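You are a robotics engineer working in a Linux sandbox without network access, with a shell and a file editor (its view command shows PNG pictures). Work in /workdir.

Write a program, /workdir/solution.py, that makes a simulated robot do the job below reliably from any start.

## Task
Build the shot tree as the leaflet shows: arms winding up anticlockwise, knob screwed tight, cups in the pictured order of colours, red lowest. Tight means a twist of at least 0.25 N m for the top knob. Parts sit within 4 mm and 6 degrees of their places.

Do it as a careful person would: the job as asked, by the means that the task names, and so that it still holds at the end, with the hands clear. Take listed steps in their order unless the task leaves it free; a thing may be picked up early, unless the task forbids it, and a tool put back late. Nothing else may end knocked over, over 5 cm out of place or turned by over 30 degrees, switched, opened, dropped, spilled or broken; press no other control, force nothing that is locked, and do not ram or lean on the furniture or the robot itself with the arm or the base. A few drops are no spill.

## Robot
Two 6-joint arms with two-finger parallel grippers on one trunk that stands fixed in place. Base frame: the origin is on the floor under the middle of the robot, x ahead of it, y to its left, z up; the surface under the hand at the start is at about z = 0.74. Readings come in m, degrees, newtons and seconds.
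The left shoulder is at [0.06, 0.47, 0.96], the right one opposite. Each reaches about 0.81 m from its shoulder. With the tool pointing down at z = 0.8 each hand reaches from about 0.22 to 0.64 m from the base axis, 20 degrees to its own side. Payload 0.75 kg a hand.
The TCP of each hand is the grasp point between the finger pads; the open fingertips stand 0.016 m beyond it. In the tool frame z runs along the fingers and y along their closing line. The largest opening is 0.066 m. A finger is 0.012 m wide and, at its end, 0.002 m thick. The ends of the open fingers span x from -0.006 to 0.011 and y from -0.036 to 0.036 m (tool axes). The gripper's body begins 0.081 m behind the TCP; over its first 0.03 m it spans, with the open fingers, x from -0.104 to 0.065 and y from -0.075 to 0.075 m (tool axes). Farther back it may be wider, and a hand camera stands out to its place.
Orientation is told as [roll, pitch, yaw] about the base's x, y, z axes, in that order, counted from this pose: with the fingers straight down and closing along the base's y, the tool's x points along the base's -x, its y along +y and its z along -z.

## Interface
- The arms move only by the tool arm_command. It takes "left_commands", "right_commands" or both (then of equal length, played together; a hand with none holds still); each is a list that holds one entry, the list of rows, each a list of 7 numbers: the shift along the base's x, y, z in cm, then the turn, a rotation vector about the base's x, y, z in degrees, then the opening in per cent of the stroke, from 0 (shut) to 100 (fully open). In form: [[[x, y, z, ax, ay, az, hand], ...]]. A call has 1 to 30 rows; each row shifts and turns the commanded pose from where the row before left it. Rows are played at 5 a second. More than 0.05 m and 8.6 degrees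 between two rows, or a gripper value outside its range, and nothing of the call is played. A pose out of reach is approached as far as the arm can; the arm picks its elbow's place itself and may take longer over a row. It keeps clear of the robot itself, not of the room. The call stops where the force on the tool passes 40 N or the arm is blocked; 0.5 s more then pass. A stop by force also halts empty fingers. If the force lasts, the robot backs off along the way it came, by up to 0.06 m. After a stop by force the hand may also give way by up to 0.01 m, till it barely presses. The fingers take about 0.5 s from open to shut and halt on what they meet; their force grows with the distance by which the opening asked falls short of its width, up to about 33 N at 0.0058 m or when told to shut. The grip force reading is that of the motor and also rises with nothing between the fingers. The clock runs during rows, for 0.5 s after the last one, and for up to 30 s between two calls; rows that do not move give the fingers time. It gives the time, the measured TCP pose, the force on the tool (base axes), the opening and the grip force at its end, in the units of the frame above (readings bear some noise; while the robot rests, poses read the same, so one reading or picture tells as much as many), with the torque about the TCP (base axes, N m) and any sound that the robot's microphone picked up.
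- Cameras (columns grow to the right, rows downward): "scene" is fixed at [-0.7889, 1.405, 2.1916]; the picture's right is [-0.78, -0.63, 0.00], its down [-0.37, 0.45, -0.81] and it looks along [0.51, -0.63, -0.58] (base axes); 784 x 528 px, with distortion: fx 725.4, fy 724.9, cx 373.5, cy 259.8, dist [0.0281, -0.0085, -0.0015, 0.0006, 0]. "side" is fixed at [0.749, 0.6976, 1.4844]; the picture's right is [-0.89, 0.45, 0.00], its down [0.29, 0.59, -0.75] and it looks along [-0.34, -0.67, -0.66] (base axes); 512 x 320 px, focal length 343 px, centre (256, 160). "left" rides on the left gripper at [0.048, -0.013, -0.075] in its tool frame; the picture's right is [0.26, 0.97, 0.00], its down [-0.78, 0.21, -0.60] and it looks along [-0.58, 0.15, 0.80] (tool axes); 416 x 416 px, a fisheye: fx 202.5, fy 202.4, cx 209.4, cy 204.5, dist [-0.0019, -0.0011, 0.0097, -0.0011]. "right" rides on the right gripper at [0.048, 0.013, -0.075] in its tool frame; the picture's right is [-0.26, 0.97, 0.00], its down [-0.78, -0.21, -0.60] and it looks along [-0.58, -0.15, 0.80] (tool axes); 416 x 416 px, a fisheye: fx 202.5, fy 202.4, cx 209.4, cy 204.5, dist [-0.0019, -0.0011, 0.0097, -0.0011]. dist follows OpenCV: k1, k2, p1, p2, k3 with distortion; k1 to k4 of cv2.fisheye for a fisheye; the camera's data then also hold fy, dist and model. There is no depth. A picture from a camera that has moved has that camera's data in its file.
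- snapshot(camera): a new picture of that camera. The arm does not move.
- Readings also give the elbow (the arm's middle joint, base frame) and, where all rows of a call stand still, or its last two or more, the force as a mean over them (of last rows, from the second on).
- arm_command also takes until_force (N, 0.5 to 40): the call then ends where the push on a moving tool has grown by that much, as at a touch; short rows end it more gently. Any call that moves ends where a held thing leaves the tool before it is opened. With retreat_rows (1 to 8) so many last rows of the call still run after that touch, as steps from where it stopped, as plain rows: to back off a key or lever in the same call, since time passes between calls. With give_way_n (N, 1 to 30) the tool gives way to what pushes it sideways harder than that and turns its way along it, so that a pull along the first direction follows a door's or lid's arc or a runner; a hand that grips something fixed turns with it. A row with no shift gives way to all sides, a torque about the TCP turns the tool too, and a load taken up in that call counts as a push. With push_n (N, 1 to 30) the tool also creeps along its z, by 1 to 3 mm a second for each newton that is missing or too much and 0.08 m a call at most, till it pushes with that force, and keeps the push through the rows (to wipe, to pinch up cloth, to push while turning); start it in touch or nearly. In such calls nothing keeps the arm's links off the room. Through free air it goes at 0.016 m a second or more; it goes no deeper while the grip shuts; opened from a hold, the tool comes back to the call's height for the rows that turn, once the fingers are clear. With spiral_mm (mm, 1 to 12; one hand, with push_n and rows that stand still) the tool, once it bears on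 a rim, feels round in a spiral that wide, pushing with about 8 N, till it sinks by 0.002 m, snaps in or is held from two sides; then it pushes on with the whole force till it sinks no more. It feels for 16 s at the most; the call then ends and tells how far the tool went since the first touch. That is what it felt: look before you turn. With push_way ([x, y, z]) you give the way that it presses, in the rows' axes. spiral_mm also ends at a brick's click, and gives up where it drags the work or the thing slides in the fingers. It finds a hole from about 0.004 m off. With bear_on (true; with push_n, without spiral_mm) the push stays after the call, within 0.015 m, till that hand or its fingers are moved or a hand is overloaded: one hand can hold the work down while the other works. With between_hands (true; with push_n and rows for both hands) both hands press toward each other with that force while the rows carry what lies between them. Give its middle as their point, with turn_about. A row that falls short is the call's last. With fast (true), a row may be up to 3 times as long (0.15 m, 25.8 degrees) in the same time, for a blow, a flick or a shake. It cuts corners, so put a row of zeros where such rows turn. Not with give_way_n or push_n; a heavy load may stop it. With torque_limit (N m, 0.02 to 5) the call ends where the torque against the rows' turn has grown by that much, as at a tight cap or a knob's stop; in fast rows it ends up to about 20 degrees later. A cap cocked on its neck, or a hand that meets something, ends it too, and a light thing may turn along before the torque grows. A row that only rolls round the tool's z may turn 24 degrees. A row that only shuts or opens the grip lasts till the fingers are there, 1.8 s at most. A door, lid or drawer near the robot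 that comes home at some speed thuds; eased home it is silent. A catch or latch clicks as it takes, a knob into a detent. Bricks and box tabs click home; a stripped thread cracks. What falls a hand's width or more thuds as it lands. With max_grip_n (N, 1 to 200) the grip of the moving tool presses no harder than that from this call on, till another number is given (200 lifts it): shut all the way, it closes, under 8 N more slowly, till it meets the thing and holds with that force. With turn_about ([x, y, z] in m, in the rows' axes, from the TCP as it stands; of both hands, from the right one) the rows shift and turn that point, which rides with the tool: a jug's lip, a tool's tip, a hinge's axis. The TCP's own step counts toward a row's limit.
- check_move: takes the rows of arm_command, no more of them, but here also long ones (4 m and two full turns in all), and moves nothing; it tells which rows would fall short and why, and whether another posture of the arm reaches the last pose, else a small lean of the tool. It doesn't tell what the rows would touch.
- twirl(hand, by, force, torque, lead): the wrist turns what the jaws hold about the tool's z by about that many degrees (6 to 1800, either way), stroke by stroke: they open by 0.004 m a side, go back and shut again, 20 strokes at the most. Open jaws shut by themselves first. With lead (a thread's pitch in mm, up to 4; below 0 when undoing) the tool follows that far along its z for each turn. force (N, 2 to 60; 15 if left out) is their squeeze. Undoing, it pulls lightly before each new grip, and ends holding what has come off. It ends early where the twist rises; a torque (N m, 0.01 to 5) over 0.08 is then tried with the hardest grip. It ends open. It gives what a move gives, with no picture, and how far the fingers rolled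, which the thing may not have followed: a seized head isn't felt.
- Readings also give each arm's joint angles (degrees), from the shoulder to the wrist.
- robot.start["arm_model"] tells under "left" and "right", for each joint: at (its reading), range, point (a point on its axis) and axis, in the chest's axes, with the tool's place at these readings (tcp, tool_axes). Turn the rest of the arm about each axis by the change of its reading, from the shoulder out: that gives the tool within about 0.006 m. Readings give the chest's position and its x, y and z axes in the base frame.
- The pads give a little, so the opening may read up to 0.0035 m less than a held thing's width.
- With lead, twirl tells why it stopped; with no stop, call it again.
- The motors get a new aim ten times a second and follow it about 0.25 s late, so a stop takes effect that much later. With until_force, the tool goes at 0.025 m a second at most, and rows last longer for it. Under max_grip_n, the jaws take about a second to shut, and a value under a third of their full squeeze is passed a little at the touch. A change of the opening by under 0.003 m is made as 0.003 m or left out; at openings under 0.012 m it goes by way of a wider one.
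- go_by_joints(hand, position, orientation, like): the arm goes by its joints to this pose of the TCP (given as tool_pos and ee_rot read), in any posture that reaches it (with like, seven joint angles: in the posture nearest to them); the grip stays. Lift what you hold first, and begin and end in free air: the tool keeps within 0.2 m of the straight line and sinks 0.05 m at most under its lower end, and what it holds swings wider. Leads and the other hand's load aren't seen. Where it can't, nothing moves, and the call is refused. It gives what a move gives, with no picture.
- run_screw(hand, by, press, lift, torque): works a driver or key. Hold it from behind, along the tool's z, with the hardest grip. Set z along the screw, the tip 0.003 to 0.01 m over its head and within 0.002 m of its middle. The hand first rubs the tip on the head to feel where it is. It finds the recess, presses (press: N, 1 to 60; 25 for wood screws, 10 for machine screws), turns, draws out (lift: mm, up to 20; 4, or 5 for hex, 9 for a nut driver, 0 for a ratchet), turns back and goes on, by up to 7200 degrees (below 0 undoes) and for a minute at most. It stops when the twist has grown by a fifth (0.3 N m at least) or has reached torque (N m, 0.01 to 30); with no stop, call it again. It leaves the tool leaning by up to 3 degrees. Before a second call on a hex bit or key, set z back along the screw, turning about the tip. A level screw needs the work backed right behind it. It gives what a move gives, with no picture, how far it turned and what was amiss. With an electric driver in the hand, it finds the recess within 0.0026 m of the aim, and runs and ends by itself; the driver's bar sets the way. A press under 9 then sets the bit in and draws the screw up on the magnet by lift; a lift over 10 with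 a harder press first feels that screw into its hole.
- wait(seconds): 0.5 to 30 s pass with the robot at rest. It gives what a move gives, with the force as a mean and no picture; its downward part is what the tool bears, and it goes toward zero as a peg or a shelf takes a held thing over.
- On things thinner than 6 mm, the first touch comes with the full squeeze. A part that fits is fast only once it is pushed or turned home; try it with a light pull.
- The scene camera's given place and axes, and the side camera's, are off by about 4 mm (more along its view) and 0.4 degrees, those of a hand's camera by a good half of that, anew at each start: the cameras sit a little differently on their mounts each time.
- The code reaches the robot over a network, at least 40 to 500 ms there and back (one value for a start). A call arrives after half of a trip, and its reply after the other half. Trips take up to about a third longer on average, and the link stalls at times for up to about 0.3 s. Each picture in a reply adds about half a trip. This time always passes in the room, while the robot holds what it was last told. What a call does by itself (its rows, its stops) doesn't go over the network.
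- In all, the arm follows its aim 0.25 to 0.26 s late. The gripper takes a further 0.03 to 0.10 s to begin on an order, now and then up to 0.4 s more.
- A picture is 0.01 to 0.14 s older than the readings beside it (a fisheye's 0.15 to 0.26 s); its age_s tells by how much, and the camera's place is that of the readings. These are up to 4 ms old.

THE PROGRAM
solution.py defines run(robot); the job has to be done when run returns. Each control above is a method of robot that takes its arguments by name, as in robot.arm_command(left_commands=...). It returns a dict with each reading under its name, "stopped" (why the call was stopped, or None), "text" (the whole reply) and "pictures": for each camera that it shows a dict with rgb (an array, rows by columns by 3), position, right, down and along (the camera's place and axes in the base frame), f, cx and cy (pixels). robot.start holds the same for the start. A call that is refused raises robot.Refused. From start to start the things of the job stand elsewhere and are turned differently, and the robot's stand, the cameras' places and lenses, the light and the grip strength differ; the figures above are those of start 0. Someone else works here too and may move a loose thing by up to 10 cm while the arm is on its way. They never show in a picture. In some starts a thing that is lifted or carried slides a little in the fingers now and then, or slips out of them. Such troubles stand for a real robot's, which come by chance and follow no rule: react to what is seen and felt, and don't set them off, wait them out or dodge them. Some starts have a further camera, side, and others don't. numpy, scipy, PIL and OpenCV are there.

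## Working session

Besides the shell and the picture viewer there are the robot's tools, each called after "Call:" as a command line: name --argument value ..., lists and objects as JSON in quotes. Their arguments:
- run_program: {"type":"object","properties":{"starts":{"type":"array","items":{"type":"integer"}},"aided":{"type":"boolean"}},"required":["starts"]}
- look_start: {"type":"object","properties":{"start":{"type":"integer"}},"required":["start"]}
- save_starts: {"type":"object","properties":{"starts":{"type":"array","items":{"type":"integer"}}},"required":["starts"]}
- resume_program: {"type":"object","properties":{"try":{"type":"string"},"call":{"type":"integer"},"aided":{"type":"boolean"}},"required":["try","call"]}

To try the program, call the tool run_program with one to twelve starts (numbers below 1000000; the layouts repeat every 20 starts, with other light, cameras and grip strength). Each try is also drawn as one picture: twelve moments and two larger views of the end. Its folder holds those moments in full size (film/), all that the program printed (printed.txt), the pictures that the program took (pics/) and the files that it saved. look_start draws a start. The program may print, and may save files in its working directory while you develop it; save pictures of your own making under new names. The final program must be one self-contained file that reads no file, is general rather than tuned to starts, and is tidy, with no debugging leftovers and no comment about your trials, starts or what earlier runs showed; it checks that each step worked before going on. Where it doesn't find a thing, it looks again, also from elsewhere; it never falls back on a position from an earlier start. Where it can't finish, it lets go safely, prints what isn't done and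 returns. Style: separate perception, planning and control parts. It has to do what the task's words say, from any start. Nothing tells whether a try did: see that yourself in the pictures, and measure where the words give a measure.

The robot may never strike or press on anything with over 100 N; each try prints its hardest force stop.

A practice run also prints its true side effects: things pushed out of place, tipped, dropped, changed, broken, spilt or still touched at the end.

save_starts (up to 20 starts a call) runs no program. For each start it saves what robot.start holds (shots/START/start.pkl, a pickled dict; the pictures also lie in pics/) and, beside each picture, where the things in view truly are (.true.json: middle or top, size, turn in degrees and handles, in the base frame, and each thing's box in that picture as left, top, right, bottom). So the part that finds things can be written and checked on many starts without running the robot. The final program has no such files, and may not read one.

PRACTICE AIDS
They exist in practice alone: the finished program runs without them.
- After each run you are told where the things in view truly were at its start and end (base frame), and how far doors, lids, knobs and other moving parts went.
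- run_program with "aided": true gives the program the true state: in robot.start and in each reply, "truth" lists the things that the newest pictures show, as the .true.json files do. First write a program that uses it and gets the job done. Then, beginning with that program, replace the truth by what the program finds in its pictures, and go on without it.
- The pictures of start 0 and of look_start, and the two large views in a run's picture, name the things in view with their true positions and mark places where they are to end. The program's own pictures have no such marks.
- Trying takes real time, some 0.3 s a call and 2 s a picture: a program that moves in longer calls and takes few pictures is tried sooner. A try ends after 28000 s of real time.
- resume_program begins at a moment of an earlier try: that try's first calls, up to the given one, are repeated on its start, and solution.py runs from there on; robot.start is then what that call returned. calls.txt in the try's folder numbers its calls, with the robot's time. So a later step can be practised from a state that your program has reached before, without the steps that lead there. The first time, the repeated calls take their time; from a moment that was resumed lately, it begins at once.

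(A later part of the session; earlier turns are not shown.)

```bash
cd /workdir; cat src/b_perception.py | head -420
```

```text
# ======================================================================================================
# Perception: pictures
# ======================================================================================================

# Middle and half width of each colour's hues, in degrees.
HUES = {"red": (359, 10), "orange": (19, 10), "gold": (44, 17), "yellow": (53, 10), "green": (118, 25),
        "teal": (178, 18), "blue": (226, 16), "purple": (268, 18), "pink": (332, 14)}
WORK_AREA = np.array([(0.2, -0.62), (0.86, 0.62)])


def camera_reading(picture):
    u, _, v = np.linalg.svd(np.array([picture["right"], picture["down"], picture["along"]], float).T)
    return pose(u @ v, np.array(picture["position"]) - TABLE_HEIGHT * UP)


def ramp(value, start, end):
    return np.clip((value - start) / (end - start), 0, 1)


def sample(image, pixels):
    """Values of an image at pixels[..., 2]; zero outside it."""
    flat = np.asarray(pixels, np.float32).reshape(len(pixels), -1, 2)
    values = cv2.remap(image, flat, None, cv2.INTER_LINEAR, borderValue=0)
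    return values.reshape(pixels.shape[:-1] + image.shape[2:])


def on_level(origin, directions, height):
    """Where rays meet a level plane; rays that miss it end far away."""
    return origin + directions * ((height - origin[2]) / np.minimum(directions[..., 2:], -0.01))


def in_work_area(points, margin=0.0):
    return ((points[..., :2] > WORK_AREA[0] - margin) & (points[..., :2] < WORK_AREA[1] + margin)).all(-1)


class View:
    """A picture of a hand's fisheye camera, with the joint readings and the opening that go with it."""

    def __init__(self, side, picture, mount, opening):
        self.side = side
        self.focal = np.array([picture["f"], picture["fy"]])
        self.middle = np.array([picture["cx"], picture["cy"]])
        self.bend = np.r_[picture["dist"][::-1], 1]
        self.read = self.camera = camera_reading(picture)  # the map corrects the camera's pose
        self.q = inverse(side, self.read @ invert(mount))
        self.size = picture["rgb"].shape[:2]
        self.clear = self.unhidden(invert(mount), opening)
        light = (picture["rgb"] / np.float32(255)) ** 2.2
        self.light = light / self.table_colour(light)
        self.tone = self.light ** (1 / 2.2)
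        self.hsv = cv2.cvtColor(cv2.GaussianBlur(self.tone, (0, 0), 0.6), cv2.COLOR_RGB2HSV)
        dx, dy = (cv2.Sobel(self.tone, cv2.CV_32F, *order, scale=1 / 8) for order in ((1, 0), (0, 1)))
        self.slopes = np.dstack([(dx * dx).mean(2), 2 * (dx * dy).mean(2), (dy * dy).mean(2)])
        self.likenesses = {}

    def distorted(self, angle):
        return angle * np.polyval(self.bend, angle ** 2)

    def project(self, points):
        """Pixels of points given in the camera's frame."""
        off_axis = np.hypot(points[..., 0], points[..., 1]) + 1e-12
        scale = self.distorted(np.arctan2(off_axis, points[..., 2])) / off_axis
        return self.middle + self.focal * points[..., :2] * scale[..., None]

    def rays(self, pixels):
        flat = (pixels - self.middle) / self.focal
        off_axis = np.linalg.norm(flat, axis=-1, keepdims=True) + 1e-12
        angles = np.linspace(0, 1.55, 200)
        angle = np.interp(off_axis, self.distorted(angles), angles)
        return np.concatenate([flat * np.sin(angle) / off_axis, np.cos(angle)], -1)

    def unhidden(self, from_tool, opening):
        """Mask of the pixels inside the lens's circle that the hand itself does not cover."""
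        mask = np.zeros(self.size, np.uint8)
        cv2.circle(mask, tuple(int(c) for c in self.middle), int(1.13 * self.focal[0]), 1, -1)
        mask[int(self.middle[1] + 0.88 * self.focal[1]):] = 0
        for piece, sign in itertools.product(FINGER_OUTLINE, (1, -1)):
            piece = (piece + (0, opening / 2, 0)) * (1, sign, 1)
            self.paint(mask, moved(from_tool, np.linspace(piece[:, None], piece[None], 7).reshape(-1, 3)), 0)
        return cv2.erode(mask, np.ones((7, 7), np.uint8), borderValue=0).astype(np.float32)

    def paint(self, mask, points, value):
        cv2.fillConvexPoly(mask, cv2.convexHull(self.project(points).round().astype(np.int32)), value)

    def table_colour(self, light):
        rows, columns = np.nonzero(self.clear[::4, ::4])
        spots = on_level(self.read[:3, 3], self.rays(4.0 * np.c_[columns, rows]) @ self.read[:3, :3].T, 0)
        colours = light[::4, ::4][rows, columns]
        on_table = in_work_area(spots, -0.08)
        colours = colours[on_table] if on_table.sum() > 200 else colours
        low, high = np.percentile(colours.min(1), (50, 90))
        return np.median(colours[(colours.min(1) >= low) & (colours.min(1) <= high)], 0) + np.float32(1e-3)

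    def likeness(self, colour):
        """For each pixel, from 0 to 1, how much it looks like a part of that colour."""
        if colour not in self.likenesses:
            hue, saturation, value = np.moveaxis(self.hsv, 2, 0)
            if colour == "dark":
                like = ramp(value, 0.62, 0.42) * ramp(saturation * value, 0.2, 0.12)
            else:
                middle, width = HUES[colour]
                like = ramp(np.abs(wrap(hue - middle, 360)), width + 3, width - 3)
                like = like * ramp(saturation, 0.15, 0.35) * ramp(value, 0.08, 0.16)
                if colour == "gold":
                    like = np.maximum(like, ramp(value, 1.15, 1.25))
            self.likenesses[colour] = like.astype(np.float32)
        return self.likenesses[colour]


# ======================================================================================================
# Perception: fitting a part's edges to a picture
# ======================================================================================================

# points and normals in the part's frame; outer tells the outline from creases.
Edges = namedtuple("Edges", "points normals outer")
# information and evidence: normal equations of the twist; quality: share of the outline that was found.
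Fit = namedtuple("Fit", "twist information evidence quality surprise")


def along_edges(starts, ends, eye, step):
    """Points a given angle apart on a chain of straight edges, with normals square to the line of sight."""
    lengths = np.linalg.norm(unit(starts - eye) - unit(ends - eye), axis=1) + 1e-9
    reached = np.r_[0, np.cumsum(lengths)]
    places = np.arange(step / 2, reached[-1], step)
    k = np.searchsorted(reached, places) - 1
    near, far = np.linalg.norm(starts[k] - eye, axis=1), np.linalg.norm(ends[k] - eye, axis=1)
    share = (places - reached[k]) / lengths[k]
    points = starts[k] + (ends - starts)[k] * (share * near / (share * near + (1 - share) * far))[:, None]
    return points, unit(np.cross((ends - starts)[k], points - eye))


def edges_of(shape, eye, step):
    """The edges of a part that show from an eye in its frame."""
    def rim(piece):
        rays = unit(piece - eye)
        axis = unit(rays.mean(0))
        right = unit(np.cross(axis, (0.3, 0.5, 0.8)))
        flat = rays @ np.c_[right, np.cross(axis, right)] / np.maximum(rays @ axis, 1e-3)[:, None]
        corners = piece[cv2.convexHull((1000 * flat).astype(np.float32), returnPoints=False)[:, 0]]
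        return corners, np.roll(corners, -1, 0)

    def depth(points, loop):
        return -(unit(points - eye) @ unit(np.cross(loop[1] - loop[0], loop[0] - eye)).T).max(1)

    found = []
    loops = [(layer, rim(piece)) for layer, pieces in enumerate(shape.layers) for piece in pieces]
    for layer, loop in loops:
        points, normals = along_edges(*loop, eye, step)
        keep = np.ones(len(points), bool)
        for other_layer, other in loops:
            if other is not loop and other_layer >= layer:
                keep &= depth(points, other) < -step / 2
        found.append((points[keep], normals[keep], np.ones(keep.sum(), bool)))
    mouths = [rim(mouth) for mouth in shape.hole]
    for loop, other in zip(mouths, mouths[::-1]):
        points, normals = along_edges(*loop, eye, step)
        keep = depth(points, other) > step / 2
        found.append((points[keep], -normals[keep], np.ones(keep.sum(), bool)))
    facing = (unit(eye - shape.creases[:, :1]) * shape.creases[:, 2:]).sum(2).min(1) > 0.09
    if facing.any() and np.linalg.norm(shape.creases[:, 0] - eye, axis=1).min() < 0.2:
        points, normals = along_edges(shape.creases[facing, 0], shape.creases[facing, 1], eye, step)
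        found.append((points, normals, np.zeros(len(points), bool)))
    return Edges(*map(np.concatenate, zip(*found)))


def project_edges(view, T, edges):
    """Pixels and normals of edges for a pose T in the camera's frame, and the pixels' change with its twist."""
    points = moved(T, edges.points)
    pixels = view.project(points)
    by_shift = np.stack([view.project(points + 1e-5 * axis) - pixels for axis in T[:3, :3].T], 2) / 1e-5
    normals = unit((by_shift @ edges.normals[:, :, None])[..., 0])
    return pixels, normals, np.concatenate([by_shift, np.cross(edges.points[:, None], by_shift)], 2)


def search_pose(view, T, edges, likeness, doubt):
    """The twist, within a covariance, that lays the edges best on the picture, by ever closer sampling."""
    some = slice(None, None, len(edges.points) // 120 + 1)
    edges = Edges(*(field[some] for field in edges))
    pixels, normals, change = project_edges(view, T, edges)
    across = (normals[:, :, None] * change).sum(1)
    products = np.c_[normals[:, 0] ** 2, normals.prod(1), normals[:, 1] ** 2]
    random = np.random.default_rng(0)
    stiffness = np.linalg.inv(doubt)
    middle, scatter = np.zeros(6), doubt
    for _ in range(6):
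        blur = np.sqrt(((across @ scatter) * across).sum(1).mean())
        if blur < 0.7:
            break
        twists = middle + random.standard_normal((300, 6)) @ np.linalg.cholesky(scatter).T
        twists[0] = middle
        tried = pixels + np.moveaxis(change @ twists.T, 2, 0)
        reach = np.clip(0.6 * blur, 1.5, 5) * normals
        step = sample(likeness, tried - reach) - sample(likeness, tried + reach)
        slope = np.sqrt(np.maximum((sample(view.slopes, tried) * products).sum(2), 0))
        score = (step * edges.outer + np.minimum(slope / 0.07, 1)).mean(1)
        score -= 0.008 * ((twists @ stiffness) * twists).sum(1)
        best = twists[np.argsort(-score)[:20]]
        middle, scatter = best[:10].mean(0), np.cov(best.T) + 0.03 * scatter
    return middle


def find_edges(view, pixels, normals, outer, likeness, reach):
    """Offsets along the normals to the likeliest edge in the picture, and how plain each one is (0 to 1)."""
    offsets = np.arange(-reach - 1.5, reach + 1.6, 0.5)
    lines = pixels[:, None] + normals[:, None] * offsets[:, None]
    aside = 0.8 * (normals[:, ::-1] * (1, -1))[:, None]
    light = (sample(view.light, lines + aside) + sample(view.light, lines - aside)) / 2
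    slope = np.linalg.norm(light[:, 1:-3] + light[:, :-4] - light[:, 3:-1] - light[:, 4:], axis=2)
    before, peak, after = slope[:, :-2], slope[:, 1:-1], slope[:, 2:]
    tone, like = light ** (1 / 2.2), sample(likeness, lines)
    plain = ramp(np.linalg.norm(tone[:, :-6] - tone[:, 6:], axis=2), 0.04, 0.25) * (peak >= before) * (peak > after)
    expected = 1 + 0.6 * outer[:, None] * (like[:, :-6] - like[:, 6:])
    k = np.argmax(plain * expected * np.exp(-0.5 * (offsets[3:-3] / reach) ** 2), 1)
    before, peak, after, plain = (a[np.arange(len(k)), k] for a in (before, peak, after, plain))
    return offsets[3:-3][k] + 0.25 * (before - after) / np.minimum(before - 2 * peak + after, -1e-6), plain


def fit_pose(view, T, edges, likeness, doubt):
    """Fits the twist of a part whose pose T in the camera's frame is known up to a covariance."""
    twist = np.r_[search_pose(view, T, edges, likeness, doubt), 0]  # the last entry widens the outline
    stiffness = np.diag(np.r_[np.zeros(6), 1 / 0.3 ** 2])
    stiffness[:6, :6] = np.linalg.inv(doubt)
    for reach in (3.0, 2.0, 1.5):
        pixels, normals, change = project_edges(view, T @ from_twist(twist[:6]), edges)
        offsets, plain = find_edges(view, pixels, normals, edges.outer, likeness, reach)
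        A = np.c_[(normals[:, :, None] * change).sum(1), edges.outer]
        target = offsets + A[:, :6] @ twist[:6]
        for _ in range(4):
            miss = target - A @ twist
            weighted = A.T * plain / (1 + (3 * miss / reach) ** 2) ** 2 / 0.45 ** 2
            twist = np.linalg.solve(weighted @ A + stiffness, weighted @ target)
    H, b = weighted @ A, weighted @ target
    widening = H[:6, 6] / (H[6, 6] + stiffness[6, 6])
    quality = np.mean(((np.abs(miss) < 1) & (plain > 0.3))[edges.outer])
    return Fit(twist[:6], H[:6, :6] - np.outer(widening, H[6, :6]), b[:6] - widening * b[6], quality,
               twist @ stiffness @ twist)


# ======================================================================================================
# Perception: the map
# ======================================================================================================

# What sets a robot arm's true pose apart from its readings: joint offsets, joint flex per lever, the twist of
# its stand, a slack that changes with the posture and the twist of its camera.
OFFSETS, FLEX, STAND, SLACK, MOUNT = range(5)
CALIBRATION_DOUBT = [np.eye(6) * (3 * DEG) ** 2, np.diag((np.array([0.01, 2, 2, 7, 7, 0.01]) * DEG) ** 2),
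                     spread(6, 0.1), spread(1.0, 0.25), spread(2.5, 0.25)]
MOST_BODIES = 18


class Body:
    """A part on the map. Its pose is kept in the frame of its holder: None, a side's hand or the tree."""

    def __init__(self, shape, colour, number):
        self.shape, self.colour = shape, colour
        self.slot = slice(60 + 6 * number, 66 + 6 * number)
        self.name = f"{colour} {shape.name}" if shape is CUP else shape.name
        self.holder, self.local = None, np.eye(4)
        self.lost = self.seen = False


class Drums:
    """The cylinders that fill some parts, for tests of what they hide and of what touches them."""

    def __init__(self, placed):
        rows = [np.r_[moved(T, np.array([[x, 0, (bottom + top) / 2]]))[0], T[:3, 2], (top - bottom) / 2, radius, bore]
                for shape, T in placed for x, bottom, top, radius, bore in shape.drums]
        rows = np.reshape(rows, (-1, 9))
        self.middle, self.axis = rows[:, :3], rows[:, 3:6]
        self.half, self.radius, self.bore = rows[:, 6:].T

    def split(self, points):
        offset = points[..., None, :] - self.middle
        along = (offset * self.axis).sum(-1)
        return along, offset - along[..., None] * self.axis

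    def hide(self, points, eye, margin):
        (start, off_start), (end, off_end) = self.split(points), self.split(eye)
        rise, run = end - start + 1e-9, off_end - off_start
        first, last = np.sort(np.clip([(-self.half - start) / rise, (self.half - start) / rise], 0, 1), 0)
        nearest = np.clip(-(off_start * run).sum(-1) / ((run * run).sum(-1) + 1e-12), first, last)
        entering, passing, leaving = (np.linalg.norm(off_start + t[..., None] * run, axis=-1)
                                      for t in (first, nearest, last))
        through_bore = np.maximum(entering, leaving) < self.bore - margin
        return ((last > first) & (passing < self.radius + margin) & ~through_bore).any(1)

    def distance(self, points, limit=0.08):
        """From each point to the nearest drum, up to a limit; below zero inside one."""
        flat = points.reshape(-1, 3)
        result = np.full(len(flat), limit)
        bounds = np.hypot(self.half, self.radius) + limit
        squared = (flat ** 2).sum(1)[:, None] + (self.middle ** 2).sum(1) - flat @ (2 * self.middle.T)
        point, drum = np.nonzero(squared < bounds ** 2)
        along = ((flat[point] - self.middle[drum]) * self.axis[drum]).sum(1)
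        out = np.sqrt(np.maximum(squared[point, drum] - along ** 2, 0)) - self.radius[drum]
        above = np.abs(along) - self.half[drum]
        gap = np.hypot(np.maximum(out, 0), np.maximum(above, 0)) + np.minimum(np.maximum(out, above), 0)
        np.minimum.at(result, point, gap)
        return result.reshape(points.shape[:-1])


class Map:
    """A Kalman filter over the calibration of both robot arms and the poses of all parts."""

    def __init__(self, mounts):
        self.mounts = mounts
        self.calibration = {side: np.zeros((5, 6)) for side in SIDES}
        self.posture = {side: np.zeros(6) for side in SIDES}
        self.bodies = []
        self.doubt = np.zeros((60 + 6 * MOST_BODIES,) * 2)
        for side, (term, doubt) in itertools.product(SIDES, enumerate(CALIBRATION_DOUBT)):
            self.doubt[self.slot(side, term), self.slot(side, term)] = doubt

    @staticmethod
    def slot(side, term):
        first = 15 * (SIDES[side] + 1) + 6 * term
        return slice(first, first + 6)

    def true_joints(self, side, q):
        terms = self.calibration[side]
        return q + terms[OFFSETS] + terms[FLEX] * gravity_levers(side, q)

    def tool(self, side, q=None):
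        """True pose of the tool at joint readings q, by default at the present ones."""
        terms = self.calibration[side]
        nominal = forward(side, self.true_joints(side, self.posture[side] if q is None else q))[2]
        return from_twist(terms[STAND]) @ nominal @ from_twist(terms[SLACK])

    def camera(self, side, q=None):
        return self.tool(side, q) @ self.mounts[side] @ from_twist(self.calibration[side][MOUNT])

    def readings(self, side, T):
        """Joint readings at which the tool truly has the poses T."""
        terms = self.calibration[side]
        q = inverse(side, invert(from_twist(terms[STAND])) @ T @ invert(from_twist(terms[SLACK]))) - terms[OFFSETS]
        return q - terms[FLEX] * gravity_levers(side, q)

    def pose(self, body):
        if body.holder is None:
            return body.local
        return (self.tool(body.holder) if body.holder in SIDES else self.pose(body.holder)) @ body.local

    def drums(self, without=()):
        return Drums((b.shape, self.pose(b)) for b in self.bodies if b not in without)

    def add(self, shape, colour):
        self.bodies.append(Body(shape, colour, len(self.bodies)))
        return self.bodies[-1]

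    def put(self, body, local, doubt, holder=None):
        """Starts a part's estimate afresh."""
        body.holder, body.local, body.lost = holder, local, False
        self.doubt[body.slot] = self.doubt[:, body.slot] = 0
        self.loosen(body, doubt)

    def loosen(self, body, doubt):
        self.doubt[body.slot, body.slot] += doubt

    def move(self, side, q):
        """The arm has come to new joint readings: what is known of its slack fades with the way gone."""
        way = np.abs(q - self.posture[side]).max()
        kept, slot = np.exp(-way / (70 * DEG)) * (0.98 if way > 0.05 * DEG else 1), self.slot(side, SLACK)
        self.posture[side] = q
        self.calibration[side][SLACK] *= kept
        self.doubt[slot] *= kept
        self.doubt[:, slot] *= kept
        self.doubt[slot, slot] += (1 - kept ** 2) * CALIBRATION_DOUBT[SLACK]

    def tool_change(self, side):
        """How the tool's pose, as a twist in the base frame, depends on the filter's state."""
        J, q = np.zeros((6, len(self.doubt))), self.posture[side]
        tools = forward(side, self.true_joints(side, q) + 1e-6 * np.eye(7, 6))[2]
        D = tools[:6] @ invert(tools[6])
        by_joint = np.c_[D[:, :3, 3], D[:, 2, 1], D[:, 0, 2], D[:, 1, 0]].T / 1e-6
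        J[:, self.slot(side, OFFSETS)], J[:, self.slot(side, FLEX)] = by_joint, by_joint * gravity_levers(side, q)
        J[:, self.slot(side, STAND)], J[:, self.slot(side, SLACK)] = np.eye(6), adjoint(tools[6])
        return J

    def body_change(self, body):
        if body.holder is None:
            J = np.zeros((6, len(self.doubt)))
        else:
            J = self.tool_change(body.holder) if body.holder in SIDES else self.body_change(body.holder)
        J[:, body.slot] += adjoint(self.pose(body))
        return J

    def correct(self, J, fit, noise):
        """Takes in a fit of the twist J @ state, which is itself off by a covariance noise."""
        spill = self.doubt @ J.T
        gain = spill @ np.linalg.inv(np.eye(6) + fit.information @ (J @ spill + noise))
        step = gain @ fit.evidence
        self.doubt -= gain @ fit.information @ spill.T
        self.doubt = (self.doubt + self.doubt.T) / 2
        for side in SIDES:
            self.calibration[side] += step[self.slot(side, 0).start:][:30].reshape(5, 6)
        for body in self.bodies:
            body.local = body.local @ from_twist(step[body.slot])

    def visible_edges(self, view, body):
        """The edges of a part that a view should show, and their share of its outline."""
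        camera, T = view.camera, self.pose(body)
        eye = (invert(T) @ camera)[:3, 3]
        distance = np.linalg.norm(eye - body.shape.centre)
        edges = edges_of(body.shape, eye, 3 / view.focal[0])
        points = moved(T, edges.points)
        shown = sample(view.clear, view.project(moved(invert(camera), points))) > 0.99
        shown[shown] = ~self.drums([body]).hide(points[shown], camera[:3, 3], 0.005 * distance)
        return Edges(*(field[shown] for field in edges)), shown[edges.outer].mean()

    def measure(self, view, body, edges, extra=0.0):
        """Fits a part whose pose is in doubt by an extra covariance; gives the arguments for correct."""
        camera, T = view.camera, self.pose(body)
        J = self.body_change(body) - self.tool_change(view.side)
        J[:, self.slot(view.side, MOUNT)] -= adjoint(camera)
        J = adjoint(invert(T)) @ J
        noise = spread(0.1 + 0.7 * np.linalg.norm(T[:3, 3] - camera[:3, 3]), 0.05 if body.shape is TREE else 0.2)
        doubt = J @ self.doubt @ J.T + noise + extra
        return J, fit_pose(view, invert(camera) @ T, edges, view.likeness(body.colour), doubt), noise
```

```bash
cd /workdir; tail -n +421 src/b_perception.py
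```

```text
    def observe(self, view):
        """Corrects the map by a view. Gives the parts that are plainly not where the map has them."""
        self.move(view.side, view.q)
        view.camera = self.camera(view.side)
        eye = view.camera[:3, 3]
        missing = []
        for body in sorted(self.bodies, key=lambda b: self.observing_order(b, eye)):
            body.seen = False
            if body.lost or np.linalg.norm(self.pose(body)[:3, 3] - eye) > 0.65:
                continue
            edges, share = self.visible_edges(view, body)
            if edges.outer.sum() < 12 or share < 0.15:
                continue
            J, fit, noise = self.measure(view, body, edges)
            if (fit.quality < 0.6 or fit.surprise > 30) and share > 0.4:
                extra = self.shove(body)
                retry = self.measure(view, body, edges, extra)[1]
                if retry.quality > 0.6 and (retry.quality > fit.quality + 0.15 or fit.surprise > 30):
                    self.loosen(body, extra)
                    fit = retry
            trace("fit", view, body, edges, share, fit)
            if fit.quality > 0.45 and fit.surprise < 40:
                self.correct(J, fit, noise)
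                body.seen, view.camera = True, self.camera(view.side)
            elif share > 0.5 and self.filled(view, body) < 0.5:
                missing.append(body)
        return missing

    def observing_order(self, body, eye):
        """Parts whose places are sure come first, as they pin down the camera for the others."""
        unsure = np.sqrt(np.trace(self.doubt[body.slot, body.slot][:3, :3]))
        return 50 * unsure + abs(np.linalg.norm(self.pose(body)[:3, 3] - eye) - 0.25)

    def shove(self, body):
        """Covariance of how a part may have been pushed or may have slid unnoticed."""
        if body.holder in SIDES:
            return spread(4, 6)
        if body.holder is not None:
            return spread(2, (2, 2, 3))
        return spread((6, 6, 0.1), (0.1, 0.1, 5)) if tilt_of(body.local) < 0.1 else spread(5, 5)

    def filled(self, view, body):
        """How far the picture has a part's colour where the map has the part."""
        camera, points = view.camera, moved(self.pose(body), balls_of(body.shape)[:, :3])
        pixels = view.project(moved(invert(camera), points))
        shown = (sample(view.clear, pixels) > 0.99) & ~self.drums([body]).hide(points, camera[:3, 3], 0.002)
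        return sample(view.likeness(body.colour), pixels)[shown].mean() if shown.any() else 1.0


# ======================================================================================================
# Perception: finding the parts
# ======================================================================================================

GRID_STEP = 0.003
GRID = np.stack(np.meshgrid(*(np.arange(*span, GRID_STEP) for span in WORK_AREA.T), indexing="ij"), 2)
PLAIN_COLOURS = ["red", "green", "teal", "blue", "purple", "pink"]
ON_TABLE = spread((4, 4, 0.1), (0.1, 0.1, 4))


def cup_blob(view, colour):
    """Pixel and rough place of the patch that looks most like the cup of that colour, or None."""
    _, labels, stats, middles = cv2.connectedComponentsWithStats((view.likeness(colour) > 0.5).astype(np.uint8))
    eye = view.read[:3, 3]
    places = on_level(eye, view.rays(middles) @ view.read[:3, :3].T, CUP.centre[2])
    areas = stats[:, 4] * (np.linalg.norm(places - eye, axis=1) / view.focal[0]) ** 2
    shown = np.bincount(labels.ravel(), view.clear.ravel()) / stats[:, 4]
    good = (areas > 0.001) & (areas < 0.006) & (shown > 0.9) & in_work_area(places, 0.08)
    good &= stats[:, 4] > 0.5 * stats[:, 2] * stats[:, 3]
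    k = np.argmax(good * stats[:, 4])
    return (middles[k], places[k]) if good.any() else None


def calibrate_roughly(world, views):
    """Finds the joint offsets that make all views agree on where the plainly coloured cups stand."""
    blobs = [(n, c, *blob) for n, view in enumerate(views) for c, colour in enumerate(PLAIN_COLOURS)
             if (blob := cup_blob(view, colour))]
    guess = np.array([np.median([place[:2] for _, k, _, place in blobs if k == c] or [(0.5, 0)], 0)
                      for c in range(len(PLAIN_COLOURS))])

    def misses(x, tolerance):
        for side, offsets in zip(SIDES, x[:12].reshape(2, 6)):
            world.calibration[side][OFFSETS] = 3 * DEG * offsets
        to_camera = [invert(world.camera(view.side, view.q)) for view in views]
        cups = np.c_[guess + 0.1 * x[12:].reshape(-1, 2), np.full(len(guess), CUP.centre[2])]
        off = np.array([views[n].project(moved(to_camera[n], cups[[c]]))[0] - pixel for n, c, pixel, _ in blobs])
        return np.r_[x, (off / 3 / np.sqrt(1 + (off ** 2).sum(1, keepdims=True) / tolerance ** 2)).ravel()]

    if len(blobs) < 12:
        raise Trouble("too few cups in sight")
    x = np.zeros(12 + guess.size)
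    for tolerance in (60, 20, 8):
        result = least_squares(misses, x, args=(tolerance,), xtol=1e-3, ftol=1e-3)
        x = result.x
    trace("rough", len(blobs), np.percentile(np.abs(3 * misses(x, 1000)[len(x):]), (50, 90, 100)))
    misses(x, 8)
    for view in views:
        view.camera = world.camera(view.side, view.q)
    slots = np.r_[tuple(world.slot(side, OFFSETS) for side in SIDES)]
    world.doubt[np.ix_(slots, slots)] = 2 * (3 * DEG) ** 2 * np.linalg.inv(result.jac.T @ result.jac)[:12, :12]


def overhead(world, views, colour, height):
    """A map of how much a level shows a colour in the views, leaving out what known parts cover."""
    points = np.dstack([GRID, np.full(GRID.shape[:2], height)])
    total, weight = np.zeros((2,) + GRID.shape[:2], np.float32)
    for view in views:
        camera = view.camera
        free = view.clear.copy()
        for body in world.bodies:
            if not body.lost:
                for piece in itertools.chain(*body.shape.layers):
                    view.paint(free, moved(invert(camera) @ world.pose(body), piece), 0)
        pixels = view.project(moved(invert(camera), points))
        steep = ramp(unit(camera[:3, 3] - points)[..., 2], 0.3, 0.8)
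        seen = steep * sample(cv2.erode(free, np.ones((3, 3), np.uint8)), pixels)
        total += seen * sample(view.likeness(colour), pixels)
        weight += seen
    return total / (weight + 0.03 * len(views))


def stencil(shape, T):
    """A filter that answers to the part's outline from above in a pose T."""
    half = int((np.abs(moved(T, np.vstack(shape.layers[0]))[:, :2]).max() + 0.016) / GRID_STEP)
    inside = np.zeros((2 * half + 1,) * 2, np.uint8)
    for piece, value in [(piece, 1) for piece in shape.layers[0]] + [(mouth, 0) for mouth in shape.hole]:
        cells = 16 * (moved(T, piece)[:, 1::-1] / GRID_STEP + half)
        cv2.fillConvexPoly(inside, cv2.convexHull(cells.astype(np.int32)), value, shift=4)
    gap = cv2.distanceTransform(1 - inside, cv2.DIST_L2, 3)
    around = (gap > 1.5) & (gap < 5)
    return (inside / inside.sum() - around / around.sum()).astype(np.float32)


def likely_poses(world, views, body, rest, count=1, near=None):
    """The best few (score, pose) for a part that lies on the table as it does in the pose rest."""
    shape = body.shape
    centre = moved(rest, shape.centre[None])[0]
    evidence = overhead(world, views, body.colour, centre[2])
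    is_round = shape is not ARM and abs(rest[2, 2]) > 0.99
    turned = [flat_pose(0, 0, yaw) @ flat_pose(*-centre[:2]) @ rest for yaw in np.arange(1 if is_round else 60) * 6 * DEG]
    scores = np.array([cv2.filter2D(evidence, -1, stencil(shape, T), borderType=cv2.BORDER_REPLICATE) for T in turned])
    best, which = scores.max(0), scores.argmax(0)
    if near is not None:
        best -= 0.3 * ramp(np.linalg.norm(GRID - near[:2], axis=2), 0.12, 0.4)
    found = []
    for _ in range(count):
        cell = np.unravel_index(best.argmax(), best.shape)
        found.append((best[cell], flat_pose(*GRID[cell]) @ turned[which[cell]]))
        best[np.linalg.norm(GRID - GRID[cell], axis=2) < 0.045] = -1
    return found


def post_yaw(world, views, tree):
    """The turn of the tree, up to a facet, at which the post's creases lie on the sharpest edges."""
    yaws = np.arange(-22.5, 22.5, 1.0) * DEG
    scores = np.zeros(len(yaws))
    for view in views:
        for k, yaw in enumerate(yaws):
            T = invert(view.camera) @ flat_pose(*tree.local[:2, 3], yaw)
            edges = edges_of(TREE, invert(T)[:3, 3], 1 / view.focal[0])
            if not edges.outer.all():
                pixels, normals, _ = project_edges(view, T, edges)
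                products = np.c_[normals[:, 0] ** 2, normals.prod(1), normals[:, 1] ** 2]
                slope = np.sqrt(np.maximum((sample(view.slopes, pixels) * products).sum(1), 0))
                weight = sample(view.clear, pixels) * (edges.points[:, 2] > 0.14)
                scores[k] += (weight * np.minimum(slope, 0.05)).sum() / (weight.sum() + 100)
    trace("yaw", scores)
    return yaws[scores.argmax()]


def find_parts(world, views):
    """Puts the tree, the cups, the arms and the knob on the map; those it does not find count as lost."""
    for shape, colour, count in ([(TREE, "dark", 1)] + [(CUP, colour, 1) for colour in PLAIN_COLOURS]
                                 + [(ARM, "gold", 8), (CUP, "orange", 1), (CUP, "yellow", 1), (KNOB, "dark", 1)]):
        bodies = [world.add(shape, colour) for _ in range(count)]
        for body in bodies:
            body.lost = True
        for body, (score, T) in zip(bodies, likely_poses(world, views, bodies[0], np.eye(4), count)):
            trace("found", body.name, score, T)
            if score > 0.25:
                world.put(body, T, ON_TABLE)


def resting_poses(shape):
    """The ways in which a part can lie on the table, upright first."""
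    turns = {"arm": [rot(1, 184 * DEG), rot(0, 90 * DEG) @ rot(2, 3 * DEG), rot(0, -90 * DEG) @ rot(2, -3 * DEG)],
             "cup": [rot(1, 84.4 * DEG), rot(1, np.pi)], "knob": [rot(1, 110 * DEG)], "tree": []}
    corners = np.vstack(shape.layers[0])
    return [pose(R, -(corners @ R[2]).min() * UP) for R in [np.eye(3)] + turns[shape.name]]


def refit(world, views, body, T, doubt, holder=None):
    """Tries a pose for a part on some views. Gives the mean quality of the fits and the fitted pose."""
    qualities, body.holder, body.local = [], holder, T
    for view in views:
        edges, share = world.visible_edges(view, body)
        if share > 0.25 and edges.outer.sum() >= 12:
            fit = fit_pose(view, invert(view.camera) @ world.pose(body), edges, view.likeness(body.colour), doubt)
            qualities.append(fit.quality * (fit.surprise < 40))
            body.local = body.local @ from_twist(fit.twist)
            doubt = np.linalg.inv(np.linalg.inv(doubt) + fit.information) + spread(1, 1)
    return np.mean(qualities or 0), body.local


def find_again(world, views, body):
    """Looks for a lost part in some views, in any way that it can lie. Tells whether it is found."""
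    last, tries = world.pose(body), []
    for k, rest in enumerate(resting_poses(body.shape)):
        for score, T in likely_poses(world, views, body, rest, 2, last[:3, 3]):
            if score > 0.2:
                level = adjoint(pose(T[:3, :3].T))
                doubt = level @ spread((7, 7, 1), (1.5, 1.5, 9)) @ level.T
                quality, T = refit(world, views, body, T, doubt)
                tries.append((quality + 0.3 * score + 0.1 * (k == 0), quality, k, T))
    _, quality, k, T = max(tries, key=lambda t: t[0], default=(0, 0, 0, None))
    trace("again", body.name, [(t[:3], t[3][:3, 3]) for t in tries])
    if quality < 0.65:
        body.holder, body.local = None, last
        return False
    if k == 0 and T[2, 3] < 0.003 and tilt_of(T) < 3 * DEG:
        world.put(body, flat_pose(*T[:2, 3], yaw_of(T)), ON_TABLE)
    else:
        world.put(body, T, spread(3, 4))
    return True
```

```bash
cd /workdir; cat src/c_planning.py; cat solution.py an5.py
```

```text
# ======================================================================================================
# Planning
# ======================================================================================================

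LIFT = 0.055  # straight way up from a grasp and down to a place
CLOSE_MARGIN, TRAVEL_MARGIN = 0.003, 0.025
PARK = np.array([0, -30, 110, 0, 90, 0]) * DEG
# Postures of the right arm that see the whole table from above and tell all joint offsets apart.
SURVEY = DEG * np.array([
    (11, 43, 36, 54, 102, 143), (2, 36, 52, 57, 116, 25), (-15, -18, 129, 60, 74, -3), (15, 7, 81, 12, 93, -145),
    (72, 40, 45, -48, 76, -162), (51, -13, 129, -92, 33, -117), (58, 32, 54, -36, 92, -65),
    (56, 36, 49, -54, 117, -27)])

Grasp = np.dtype([("tool", float, (4, 4)), ("width", float), ("cost", float)])  # tool in the part's frame
# Poses of which a part is to reach one, the straight way down to it, and the turns that it is given there.
Goal = namedtuple("Goal", "poses lift turns", defaults=(LIFT, (0,)))
Move = namedtuple("Move", "cost side grasp pose")
NO_MOVE = Move(np.inf, None, None, None)


def mirrored(side, q):
    """A posture of the right arm, for either arm."""
    return q * (1 if side == "right" else np.array([-1, 1, 1, -1, 1, -1]))


def grasps_at(point, width, azimuths, tilts, best_tilt, cost_below=None, cost_on_top=None):
    """Grasps round a point, angles in degrees, with the camera below and on top if given a cost for it."""
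    cameras = [(on_top, cost) for on_top, cost in enumerate((cost_below, cost_on_top)) if cost is not None]
    return np.array([(pinching(np.array(point), leaning(azimuth * DEG, tilt * DEG, on_top)), width,
                      cost + ((tilt - best_tilt) / 25) ** 2)
                     for azimuth in azimuths for tilt in tilts for on_top, cost in cameras], Grasp)


def opening_for(width):
    return np.minimum(width + 0.017, STROKE)


ALL_ROUND = range(0, 360, 15)
RING_FLATS = (0, 45, -45, 135, -135, 180)
THREADING_GRASPS = grasps_at((0, 0, 0.011), 2 * RING_FLAT, RING_FLATS, range(10, 45, 4), 28, cost_on_top=0)
GRASPS = {
    "arm": np.r_[grasps_at((0, 0, 0.011), 2 * RING_FLAT, RING_FLATS, range(5, 56, 10), 20, 0, 0.3),
                 grasps_at((ARM_LENGTH, 0, 0.0095), 2 * DISH_RADIUS,
                           [a + b for a in (0, 180) for b in (-45, -22, 0, 22, 45)], range(5, 56, 10), 20, 0.7, 1)],
    "cup": grasps_at((0, 0, 0.038), 0.043, ALL_ROUND, range(0, 61, 10), 25, 0, 1.5),
    "knob": grasps_at((0, 0, 0.009), 2 * KNOB_RADIUS, ALL_ROUND, range(5, 56, 10), 15, 0, 1.5)}

SCREWING_GRASPS = grasps_at((0, 0, 0.009), 2 * KNOB_RADIUS, ALL_ROUND, range(8, 41, 4), 15, 0)


def all_round(T):
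    """The pose turned about its own upright axis in even steps."""
    return T @ pose(rot(2, np.array(ALL_ROUND) * DEG))


def strain(q):
    """A cost for postures near the joints' limits or near a singular one."""
    room = np.minimum(q - JOINT_MIN, JOINT_MAX - q) / DEG
    return (ramp(room, np.array([8, 8, 20, 15, 20, 8]), 0) ** 2).sum(-1) * 1.5


class Extent:
    """The part of the table that the parts were found on. The leaflet leans back somewhere beyond it."""

    def __init__(self):
        self.y = np.linspace(-0.7, 0.7, 71)
        self.far, self.near = np.full(len(self.y), 0.62), 0.3

    def include(self, body):
        balls = balls_of(body.shape)
        x, y, _ = moved(body.local, balls[:, :3]).T
        aside = np.maximum(np.abs(self.y[:, None] - y) - 0.1, 0)
        self.far = np.maximum(self.far, (x + balls[:, 3] + 0.035 - aside).max(1))
        self.near = min(self.near, (x - balls[:, 3]).min())


class Room:
    """What one robot arm has to keep clear of, as the map has it now."""

    def __init__(self, world, extent, side, without=(), drums=None):
        self.world, self.extent, self.side = world, extent, side
        self.drums = drums or world.drums(without)

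    def gaps(self, q, opening, load=None):
        """Least gaps to all else and to the table for postures q[n, 6]; load: balls in the tool's frame."""
        elbow, wrist, _ = forward(self.side, q)
        balls = np.vstack([hand_balls(opening)] + ([] if load is None else [load]))
        points = np.concatenate([moved(self.world.tool(self.side, q), balls[:, :3]),
                                 np.stack([elbow, (elbow + wrist) / 2], 1)], 1)
        radii = np.r_[balls[:, 3], 0.04, 0.04]
        x, y, z = np.moveaxis(points, 2, 0)
        leaflet = np.interp(y, self.extent.y, self.extent.far) + 0.5 * z - x
        trunk, parked_arm, wall = np.maximum(x - 0.15, z - 0.11), 0.36 + SIDES[self.side] * y, 0.72 - np.abs(y)
        gaps = np.minimum.reduce([self.drums.distance(points), leaflet, trunk, np.maximum(parked_arm, x - 0.42), wall])
        return (gaps - radii).min(1), (z - radii).min(1)

    def clearance(self, q, opening, load=None):
        return np.minimum(*self.gaps(q, opening, load))

    def rate(self, tools, opening, lift=LIFT):
        """Costs of coming straight down to tool poses[n]; infinite where the hand cannot."""
        q = self.world.readings(self.side, raised(tools, np.linspace(0, lift, 4)[:, None]))
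        good = within_limits(q).all(0) & (np.abs(np.diff(q, axis=0)).max((0, 2)) < 20 * DEG)
        gap = np.where(good, np.inf, 0)
        for level in q:
            left = np.flatnonzero(gap > CLOSE_MARGIN)
            for some in np.array_split(left, len(left) // 300 + 1):
                to_things, to_table = self.gaps(level[some], opening)
                gap[some] = np.minimum.reduce([gap[some], to_things, np.where(to_table > 0.002, np.inf, 0)])
        return np.where(gap > CLOSE_MARGIN, strain(q).max(0) + 3 * ramp(gap, 0.016, CLOSE_MARGIN) ** 2, np.inf)

    def rate_grasps(self, grasps, goal):
        """Costs [grasp, pose] of holding a part at each of a goal's poses."""
        costs = np.zeros((len(grasps), len(goal.poses)))
        for width, turn in itertools.product(np.unique(grasps["width"]), goal.turns):
            alike = grasps["width"] == width
            tools = (goal.poses @ flat_pose(0, 0, turn) @ grasps["tool"][alike, None]).reshape(-1, 4, 4)
            _, distinct, back = np.unique(tools.round(4).reshape(-1, 16) + 0.0, True, True, axis=0)
            rated = self.rate(tools[distinct], opening_for(width), goal.lift)
            costs[alike] = np.maximum(costs[alike], rated[back].reshape(-1, len(goal.poses)))
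        return costs

    def route(self, start, goal, opening, load=None):
        """Waypoints of a free way in joint space: a roadmap whose edges are checked only when wanted."""
        ends = np.array([start, goal])
        tools = self.world.tool(self.side, ends)
        over = self.world.readings(self.side, raised(tools, np.array([0.04, 0.09, 0.16, 0.25])[:, None]))
        back = self.world.readings(self.side, tools @ raised(np.eye(4), -np.array([0.06, 0.14])[:, None]))
        near = np.vstack([*over, *back])
        random = np.random.default_rng(0)
        scattered = start + random.uniform(0, 1, (120, 1)) * (goal - start)
        scattered += random.normal((0, -15, 0, 0, 0, 0), (10, 15, 15, 15, 15, 15), (120, 6)) * DEG
        nodes = np.vstack([near, scattered, mirrored(self.side, np.vstack([SURVEY, PARK]))])
        nodes = nodes[within_limits(nodes)]
        end_gaps = np.minimum(self.clearance(ends, opening, load), TRAVEL_MARGIN) - 0.002

        def free(q):
            to_ends = np.linalg.norm(self.world.tool(self.side, q)[:, None, :3, 3] - tools[:, :3, 3], axis=2)
            return self.clearance(q, opening, load) > np.minimum((end_gaps + 0.15 * to_ends).min(1), TRAVEL_MARGIN)

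        nodes = np.vstack([ends, nodes[free(nodes)]])
        steps = np.abs(nodes[:, None] - nodes) * (1, 1, 0.8, 0.5, 0.5, 0.35)
        lengths, checked = np.linalg.norm(steps, axis=2) + 0.15, set()
        for _ in range(400):
            distances, previous = dijkstra(lengths, indices=1, return_predecessors=True)
            if np.isinf(distances[0]):
                break
            path = [0]
            while path[-1] != 1:
                path.append(previous[path[-1]])
            for i, j in sorted(set(zip(path, path[1:])) - checked):
                if not free(np.linspace(nodes[i], nodes[j], int(steps[i, j].sum() / (1.2 * DEG)) + 3)).all():
                    lengths[i, j] = lengths[j, i] = np.inf
                    break
                checked.add((i, j))
            else:
                return nodes[path[1:]]
        raise Trouble("no free way for the " + self.side + " arm")


class Planner:
    """Chooses hands, grasps, places to put things down and places to look from."""

    def __init__(self, world):
        self.world, self.extent = world, Extent()

    def room(self, side, without=()):
        return Room(self.world, self.extent, side, without)

    def holds(self, body, side, grasps, goal=None):
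        """The grasps that work at a goal, or where the part is, with that cost added, and the best pose of each."""
        goal = goal or Goal(self.world.pose(body)[None])
        costs = self.room(side, [body]).rate_grasps(grasps, goal)
        good = np.isfinite(costs.min(1))
        usable = grasps[good]
        usable["cost"] += costs.min(1)[good]
        return usable, goal.poses[costs.argmin(1)[good]]

    def direct(self, body, grasps, goal):
        """The best way for one hand to take a part to a goal."""
        best = NO_MOVE
        for side in SIDES:
            usable, poses = self.holds(body, side, self.holds(body, side, grasps)[0], goal)
            if len(usable) and usable["cost"].min() < best.cost:
                k = usable["cost"].argmin()
                best = Move(usable["cost"][k], side, usable[k], poses[k])
        return best

    def free_spots(self, body, rest=np.eye(4)):
        """Poses on the table, grouped by place, at which a part stands clear of all else and of the tree's reach."""
        balls, drums = balls_of(body.shape), self.world.drums([body])
        post = self.world.bodies[0].local[:2, 3]
        centred = flat_pose(*-moved(rest, body.shape.centre[None])[0, :2]) @ rest
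        for x, y in itertools.product(np.arange(0.28, 0.6, 0.035), np.arange(-0.42, 0.43, 0.035)):
            poses = all_round(flat_pose(x, y)) @ centred
            points = moved(poses, balls[:, :3])
            gaps = np.minimum.reduce([drums.distance(points) - 0.02, points[..., 0] - self.extent.near,
                                      0.63 - points[..., 0], np.linalg.norm(points[..., :2] - post, axis=2) - 0.135])
            good = (gaps - balls[:, 3]).min(1) > 0
            if good.any():
                yield poses[good]

    def relay(self, body, grasps, goal):
        """The best first leg of taking a part to a goal by way of a stop on the table."""
        first = {side: self.holds(body, side, GRASPS[body.shape.name])[0] for side in SIDES}
        second = {side: self.holds(body, side, grasps, goal)[0] for side in SIDES}
        first, second = ({side: g[np.argsort(g["cost"])[:most]] for side, g in legs.items() if len(g)}
                         for legs, most in ((first, 30), (second, 100)))
        if not first or not second:
            return NO_MOVE
        rooms = {side: self.room(side, [body]) for side in SIDES}
        shoulders = np.array([SHOULDER[min(legs, key=lambda s: legs[s]["cost"][0])] for legs in (first, second)])
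        spots = sorted(self.free_spots(body), key=lambda poses: (np.linalg.norm(
            moved(poses[0], body.shape.centre[None]) - shoulders, axis=1) ** 4).sum())
        best, workable = NO_MOVE, 0
        for poses in spots:
            onward = np.min([(rooms[side].rate_grasps(g, Goal(poses)) + g["cost"][:, None]).min(0)
                             for side, g in second.items()], 0)
            poses, onward = poses[np.isfinite(onward)], onward[np.isfinite(onward)]
            for side, g in first.items() if len(poses) else ():
                costs = rooms[side].rate_grasps(g, Goal(poses)) + g["cost"][:, None] + onward
                k, n = np.unravel_index(costs.argmin(), costs.shape)
                workable += np.isfinite(costs[k, n])
                if costs[k, n] < best.cost:
                    best = Move(costs[k, n], side, g[k], poses[n])
            if workable >= 8:
                break
        return best

    def way_down(self, body, side, grasp):
        """The nearest free spot at which a hand can put down what it holds, or None."""
        here = self.world.pose(body)[:3, 3]
        for rest in resting_poses(body.shape)[:2]:
            for poses in sorted(self.free_spots(body, rest), key=lambda p: np.linalg.norm(p[0, :3, 3] - here)):
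                usable, best = self.holds(body, side, grasp[None], Goal(poses))
                if len(usable) and usable["cost"][0] < grasp["cost"] + 2:
                    return best[0]
        return None

    def tree_turn(self, tree, cups):
        """Which facet of the post to give the lowest arm so that the cups are easiest to set."""
        def cost(T):
            placed, total = [(TREE, T)] + [(ARM, T @ seat(level)) for level in range(8)], 0
            for level, cup in enumerate(cups):
                goal = T @ seat(level) @ IN_DISH
                nearer = "left" if cup.local[1, 3] > 0 else "right"
                grasps = GRASPS["cup"][::2]
                total += min((Room(self.world, self.extent, side, drums=Drums(placed)).rate_grasps(
                    grasps, Goal(goal[None]))[:, 0] + grasps["cost"]).min(initial=20) + (side != nearer)
                    for side in SIDES)
                placed.append((CUP, goal))
            return total

        return min(np.arange(8) * FACET, key=lambda turn: cost(tree.local @ flat_pose(0, 0, turn)))

    def viewpoints(self, side, point, distance, steepness):
        """Free postures from which the camera sees a point, with their azimuths, the easiest first."""
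        azimuth, tilt = DEG * np.array(list(itertools.product(ALL_ROUND, (0, 15, 30)))).T
        R = leaning(azimuth, tilt + np.pi / 2 - steepness - 45 * DEG, False)
        eyes = point - distance * (rot(2, azimuth) @ rot(1, steepness))[..., 0]
        q = self.world.readings(side, pose(R, eyes - R @ self.world.mounts[side][:3, 3]))
        good = np.flatnonzero(within_limits(q))
        good = good[self.room(side).clearance(q[good], STROKE) > TRAVEL_MARGIN]
        good = good[np.argsort(strain(q[good]) + 0.5 * tilt[good])]
        return q[good], azimuth[good]
import os; os.environ['OMP_NUM_THREADS']=os.environ['OPENBLAS_NUM_THREADS']='1'
import sys; sys.path.insert(0,'/workdir')
import harness, numpy as np, pickle
P=harness.load('[ad]'); D=P.DEG
def job(robot):
    L=P.Limb(robot,'right'); s='right'; out=[]
    T=P.forward(s,L.q)[2]; L.travel([P.inverse(s,P.raised(T,0.08))])
    for T0 in (P.pinching(np.array([0.58,-0.15,0.22]),P.leaning(0*D,34*D,1)),P.pinching(np.array([0.5,-0.2,0.22]),P.leaning(75*D,25*D,1))):
        q0=P.inverse(s,T0); L.travel([q0]); print(q0/D)
        # staircase of plain commands, all joints at once
        base=L.command.copy()
        for a in [-2,-1.5,-1,-.75,-.5,-.25,0,.25,.5,.75,1,1.5,2,1.75,1.5,1.25,1,.75,.5,0,-.5,-1,0]:
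            L.play((base+a*D*np.array([.5,1,-1,.5,-.5,.5]))[None]); r=robot.log[-1][2]; print(a,(L.q-q0)/D,r['right_joint angles'])
def run(robot): harness.main(robot,job)
import harness,sys,numpy as np
from scipy.spatial.transform import Rotation as Rot
P=harness.load('[ad]'); D=P.DEG
def moves(run,st,side):
    L=harness.log(run,st); C=P.tool_reading(side,L[0][2]); q=P.inverse(side,C); out=[]
    for i,(n,k,r) in enumerate(L):
        if n=='arm_command' and side+'_commands' in k:
            cs=[]
            for row in k[side+'_commands'][0]:
                C=P.pose(Rot.from_rotvec(np.array(row[3:6])*D).as_matrix()@C[:3,:3],C[:3,3]+np.array(row[:3])/100); cs.append(P.inverse(side,C))
            q1=P.inverse(side,P.tool_reading(side,r)); out.append((i,q,np.array(cs),q1,r)); q=q1
            if r['stopped']: C=P.tool_reading(side,r)
    return out
if __name__=='__main__':
    for i,q0,cs,q1,r in moves(int(sys.argv[1]),sys.argv[2],sys.argv[3]):
        if int(sys.argv[4])<=i<=int(sys.argv[5]) and len(cs)>2: print(i,len(cs),'moved',(q1-q0)/D,'peak-q',(cs[-2]-q1)/D,'rest-q',(cs[-1]-q1)/D)
```

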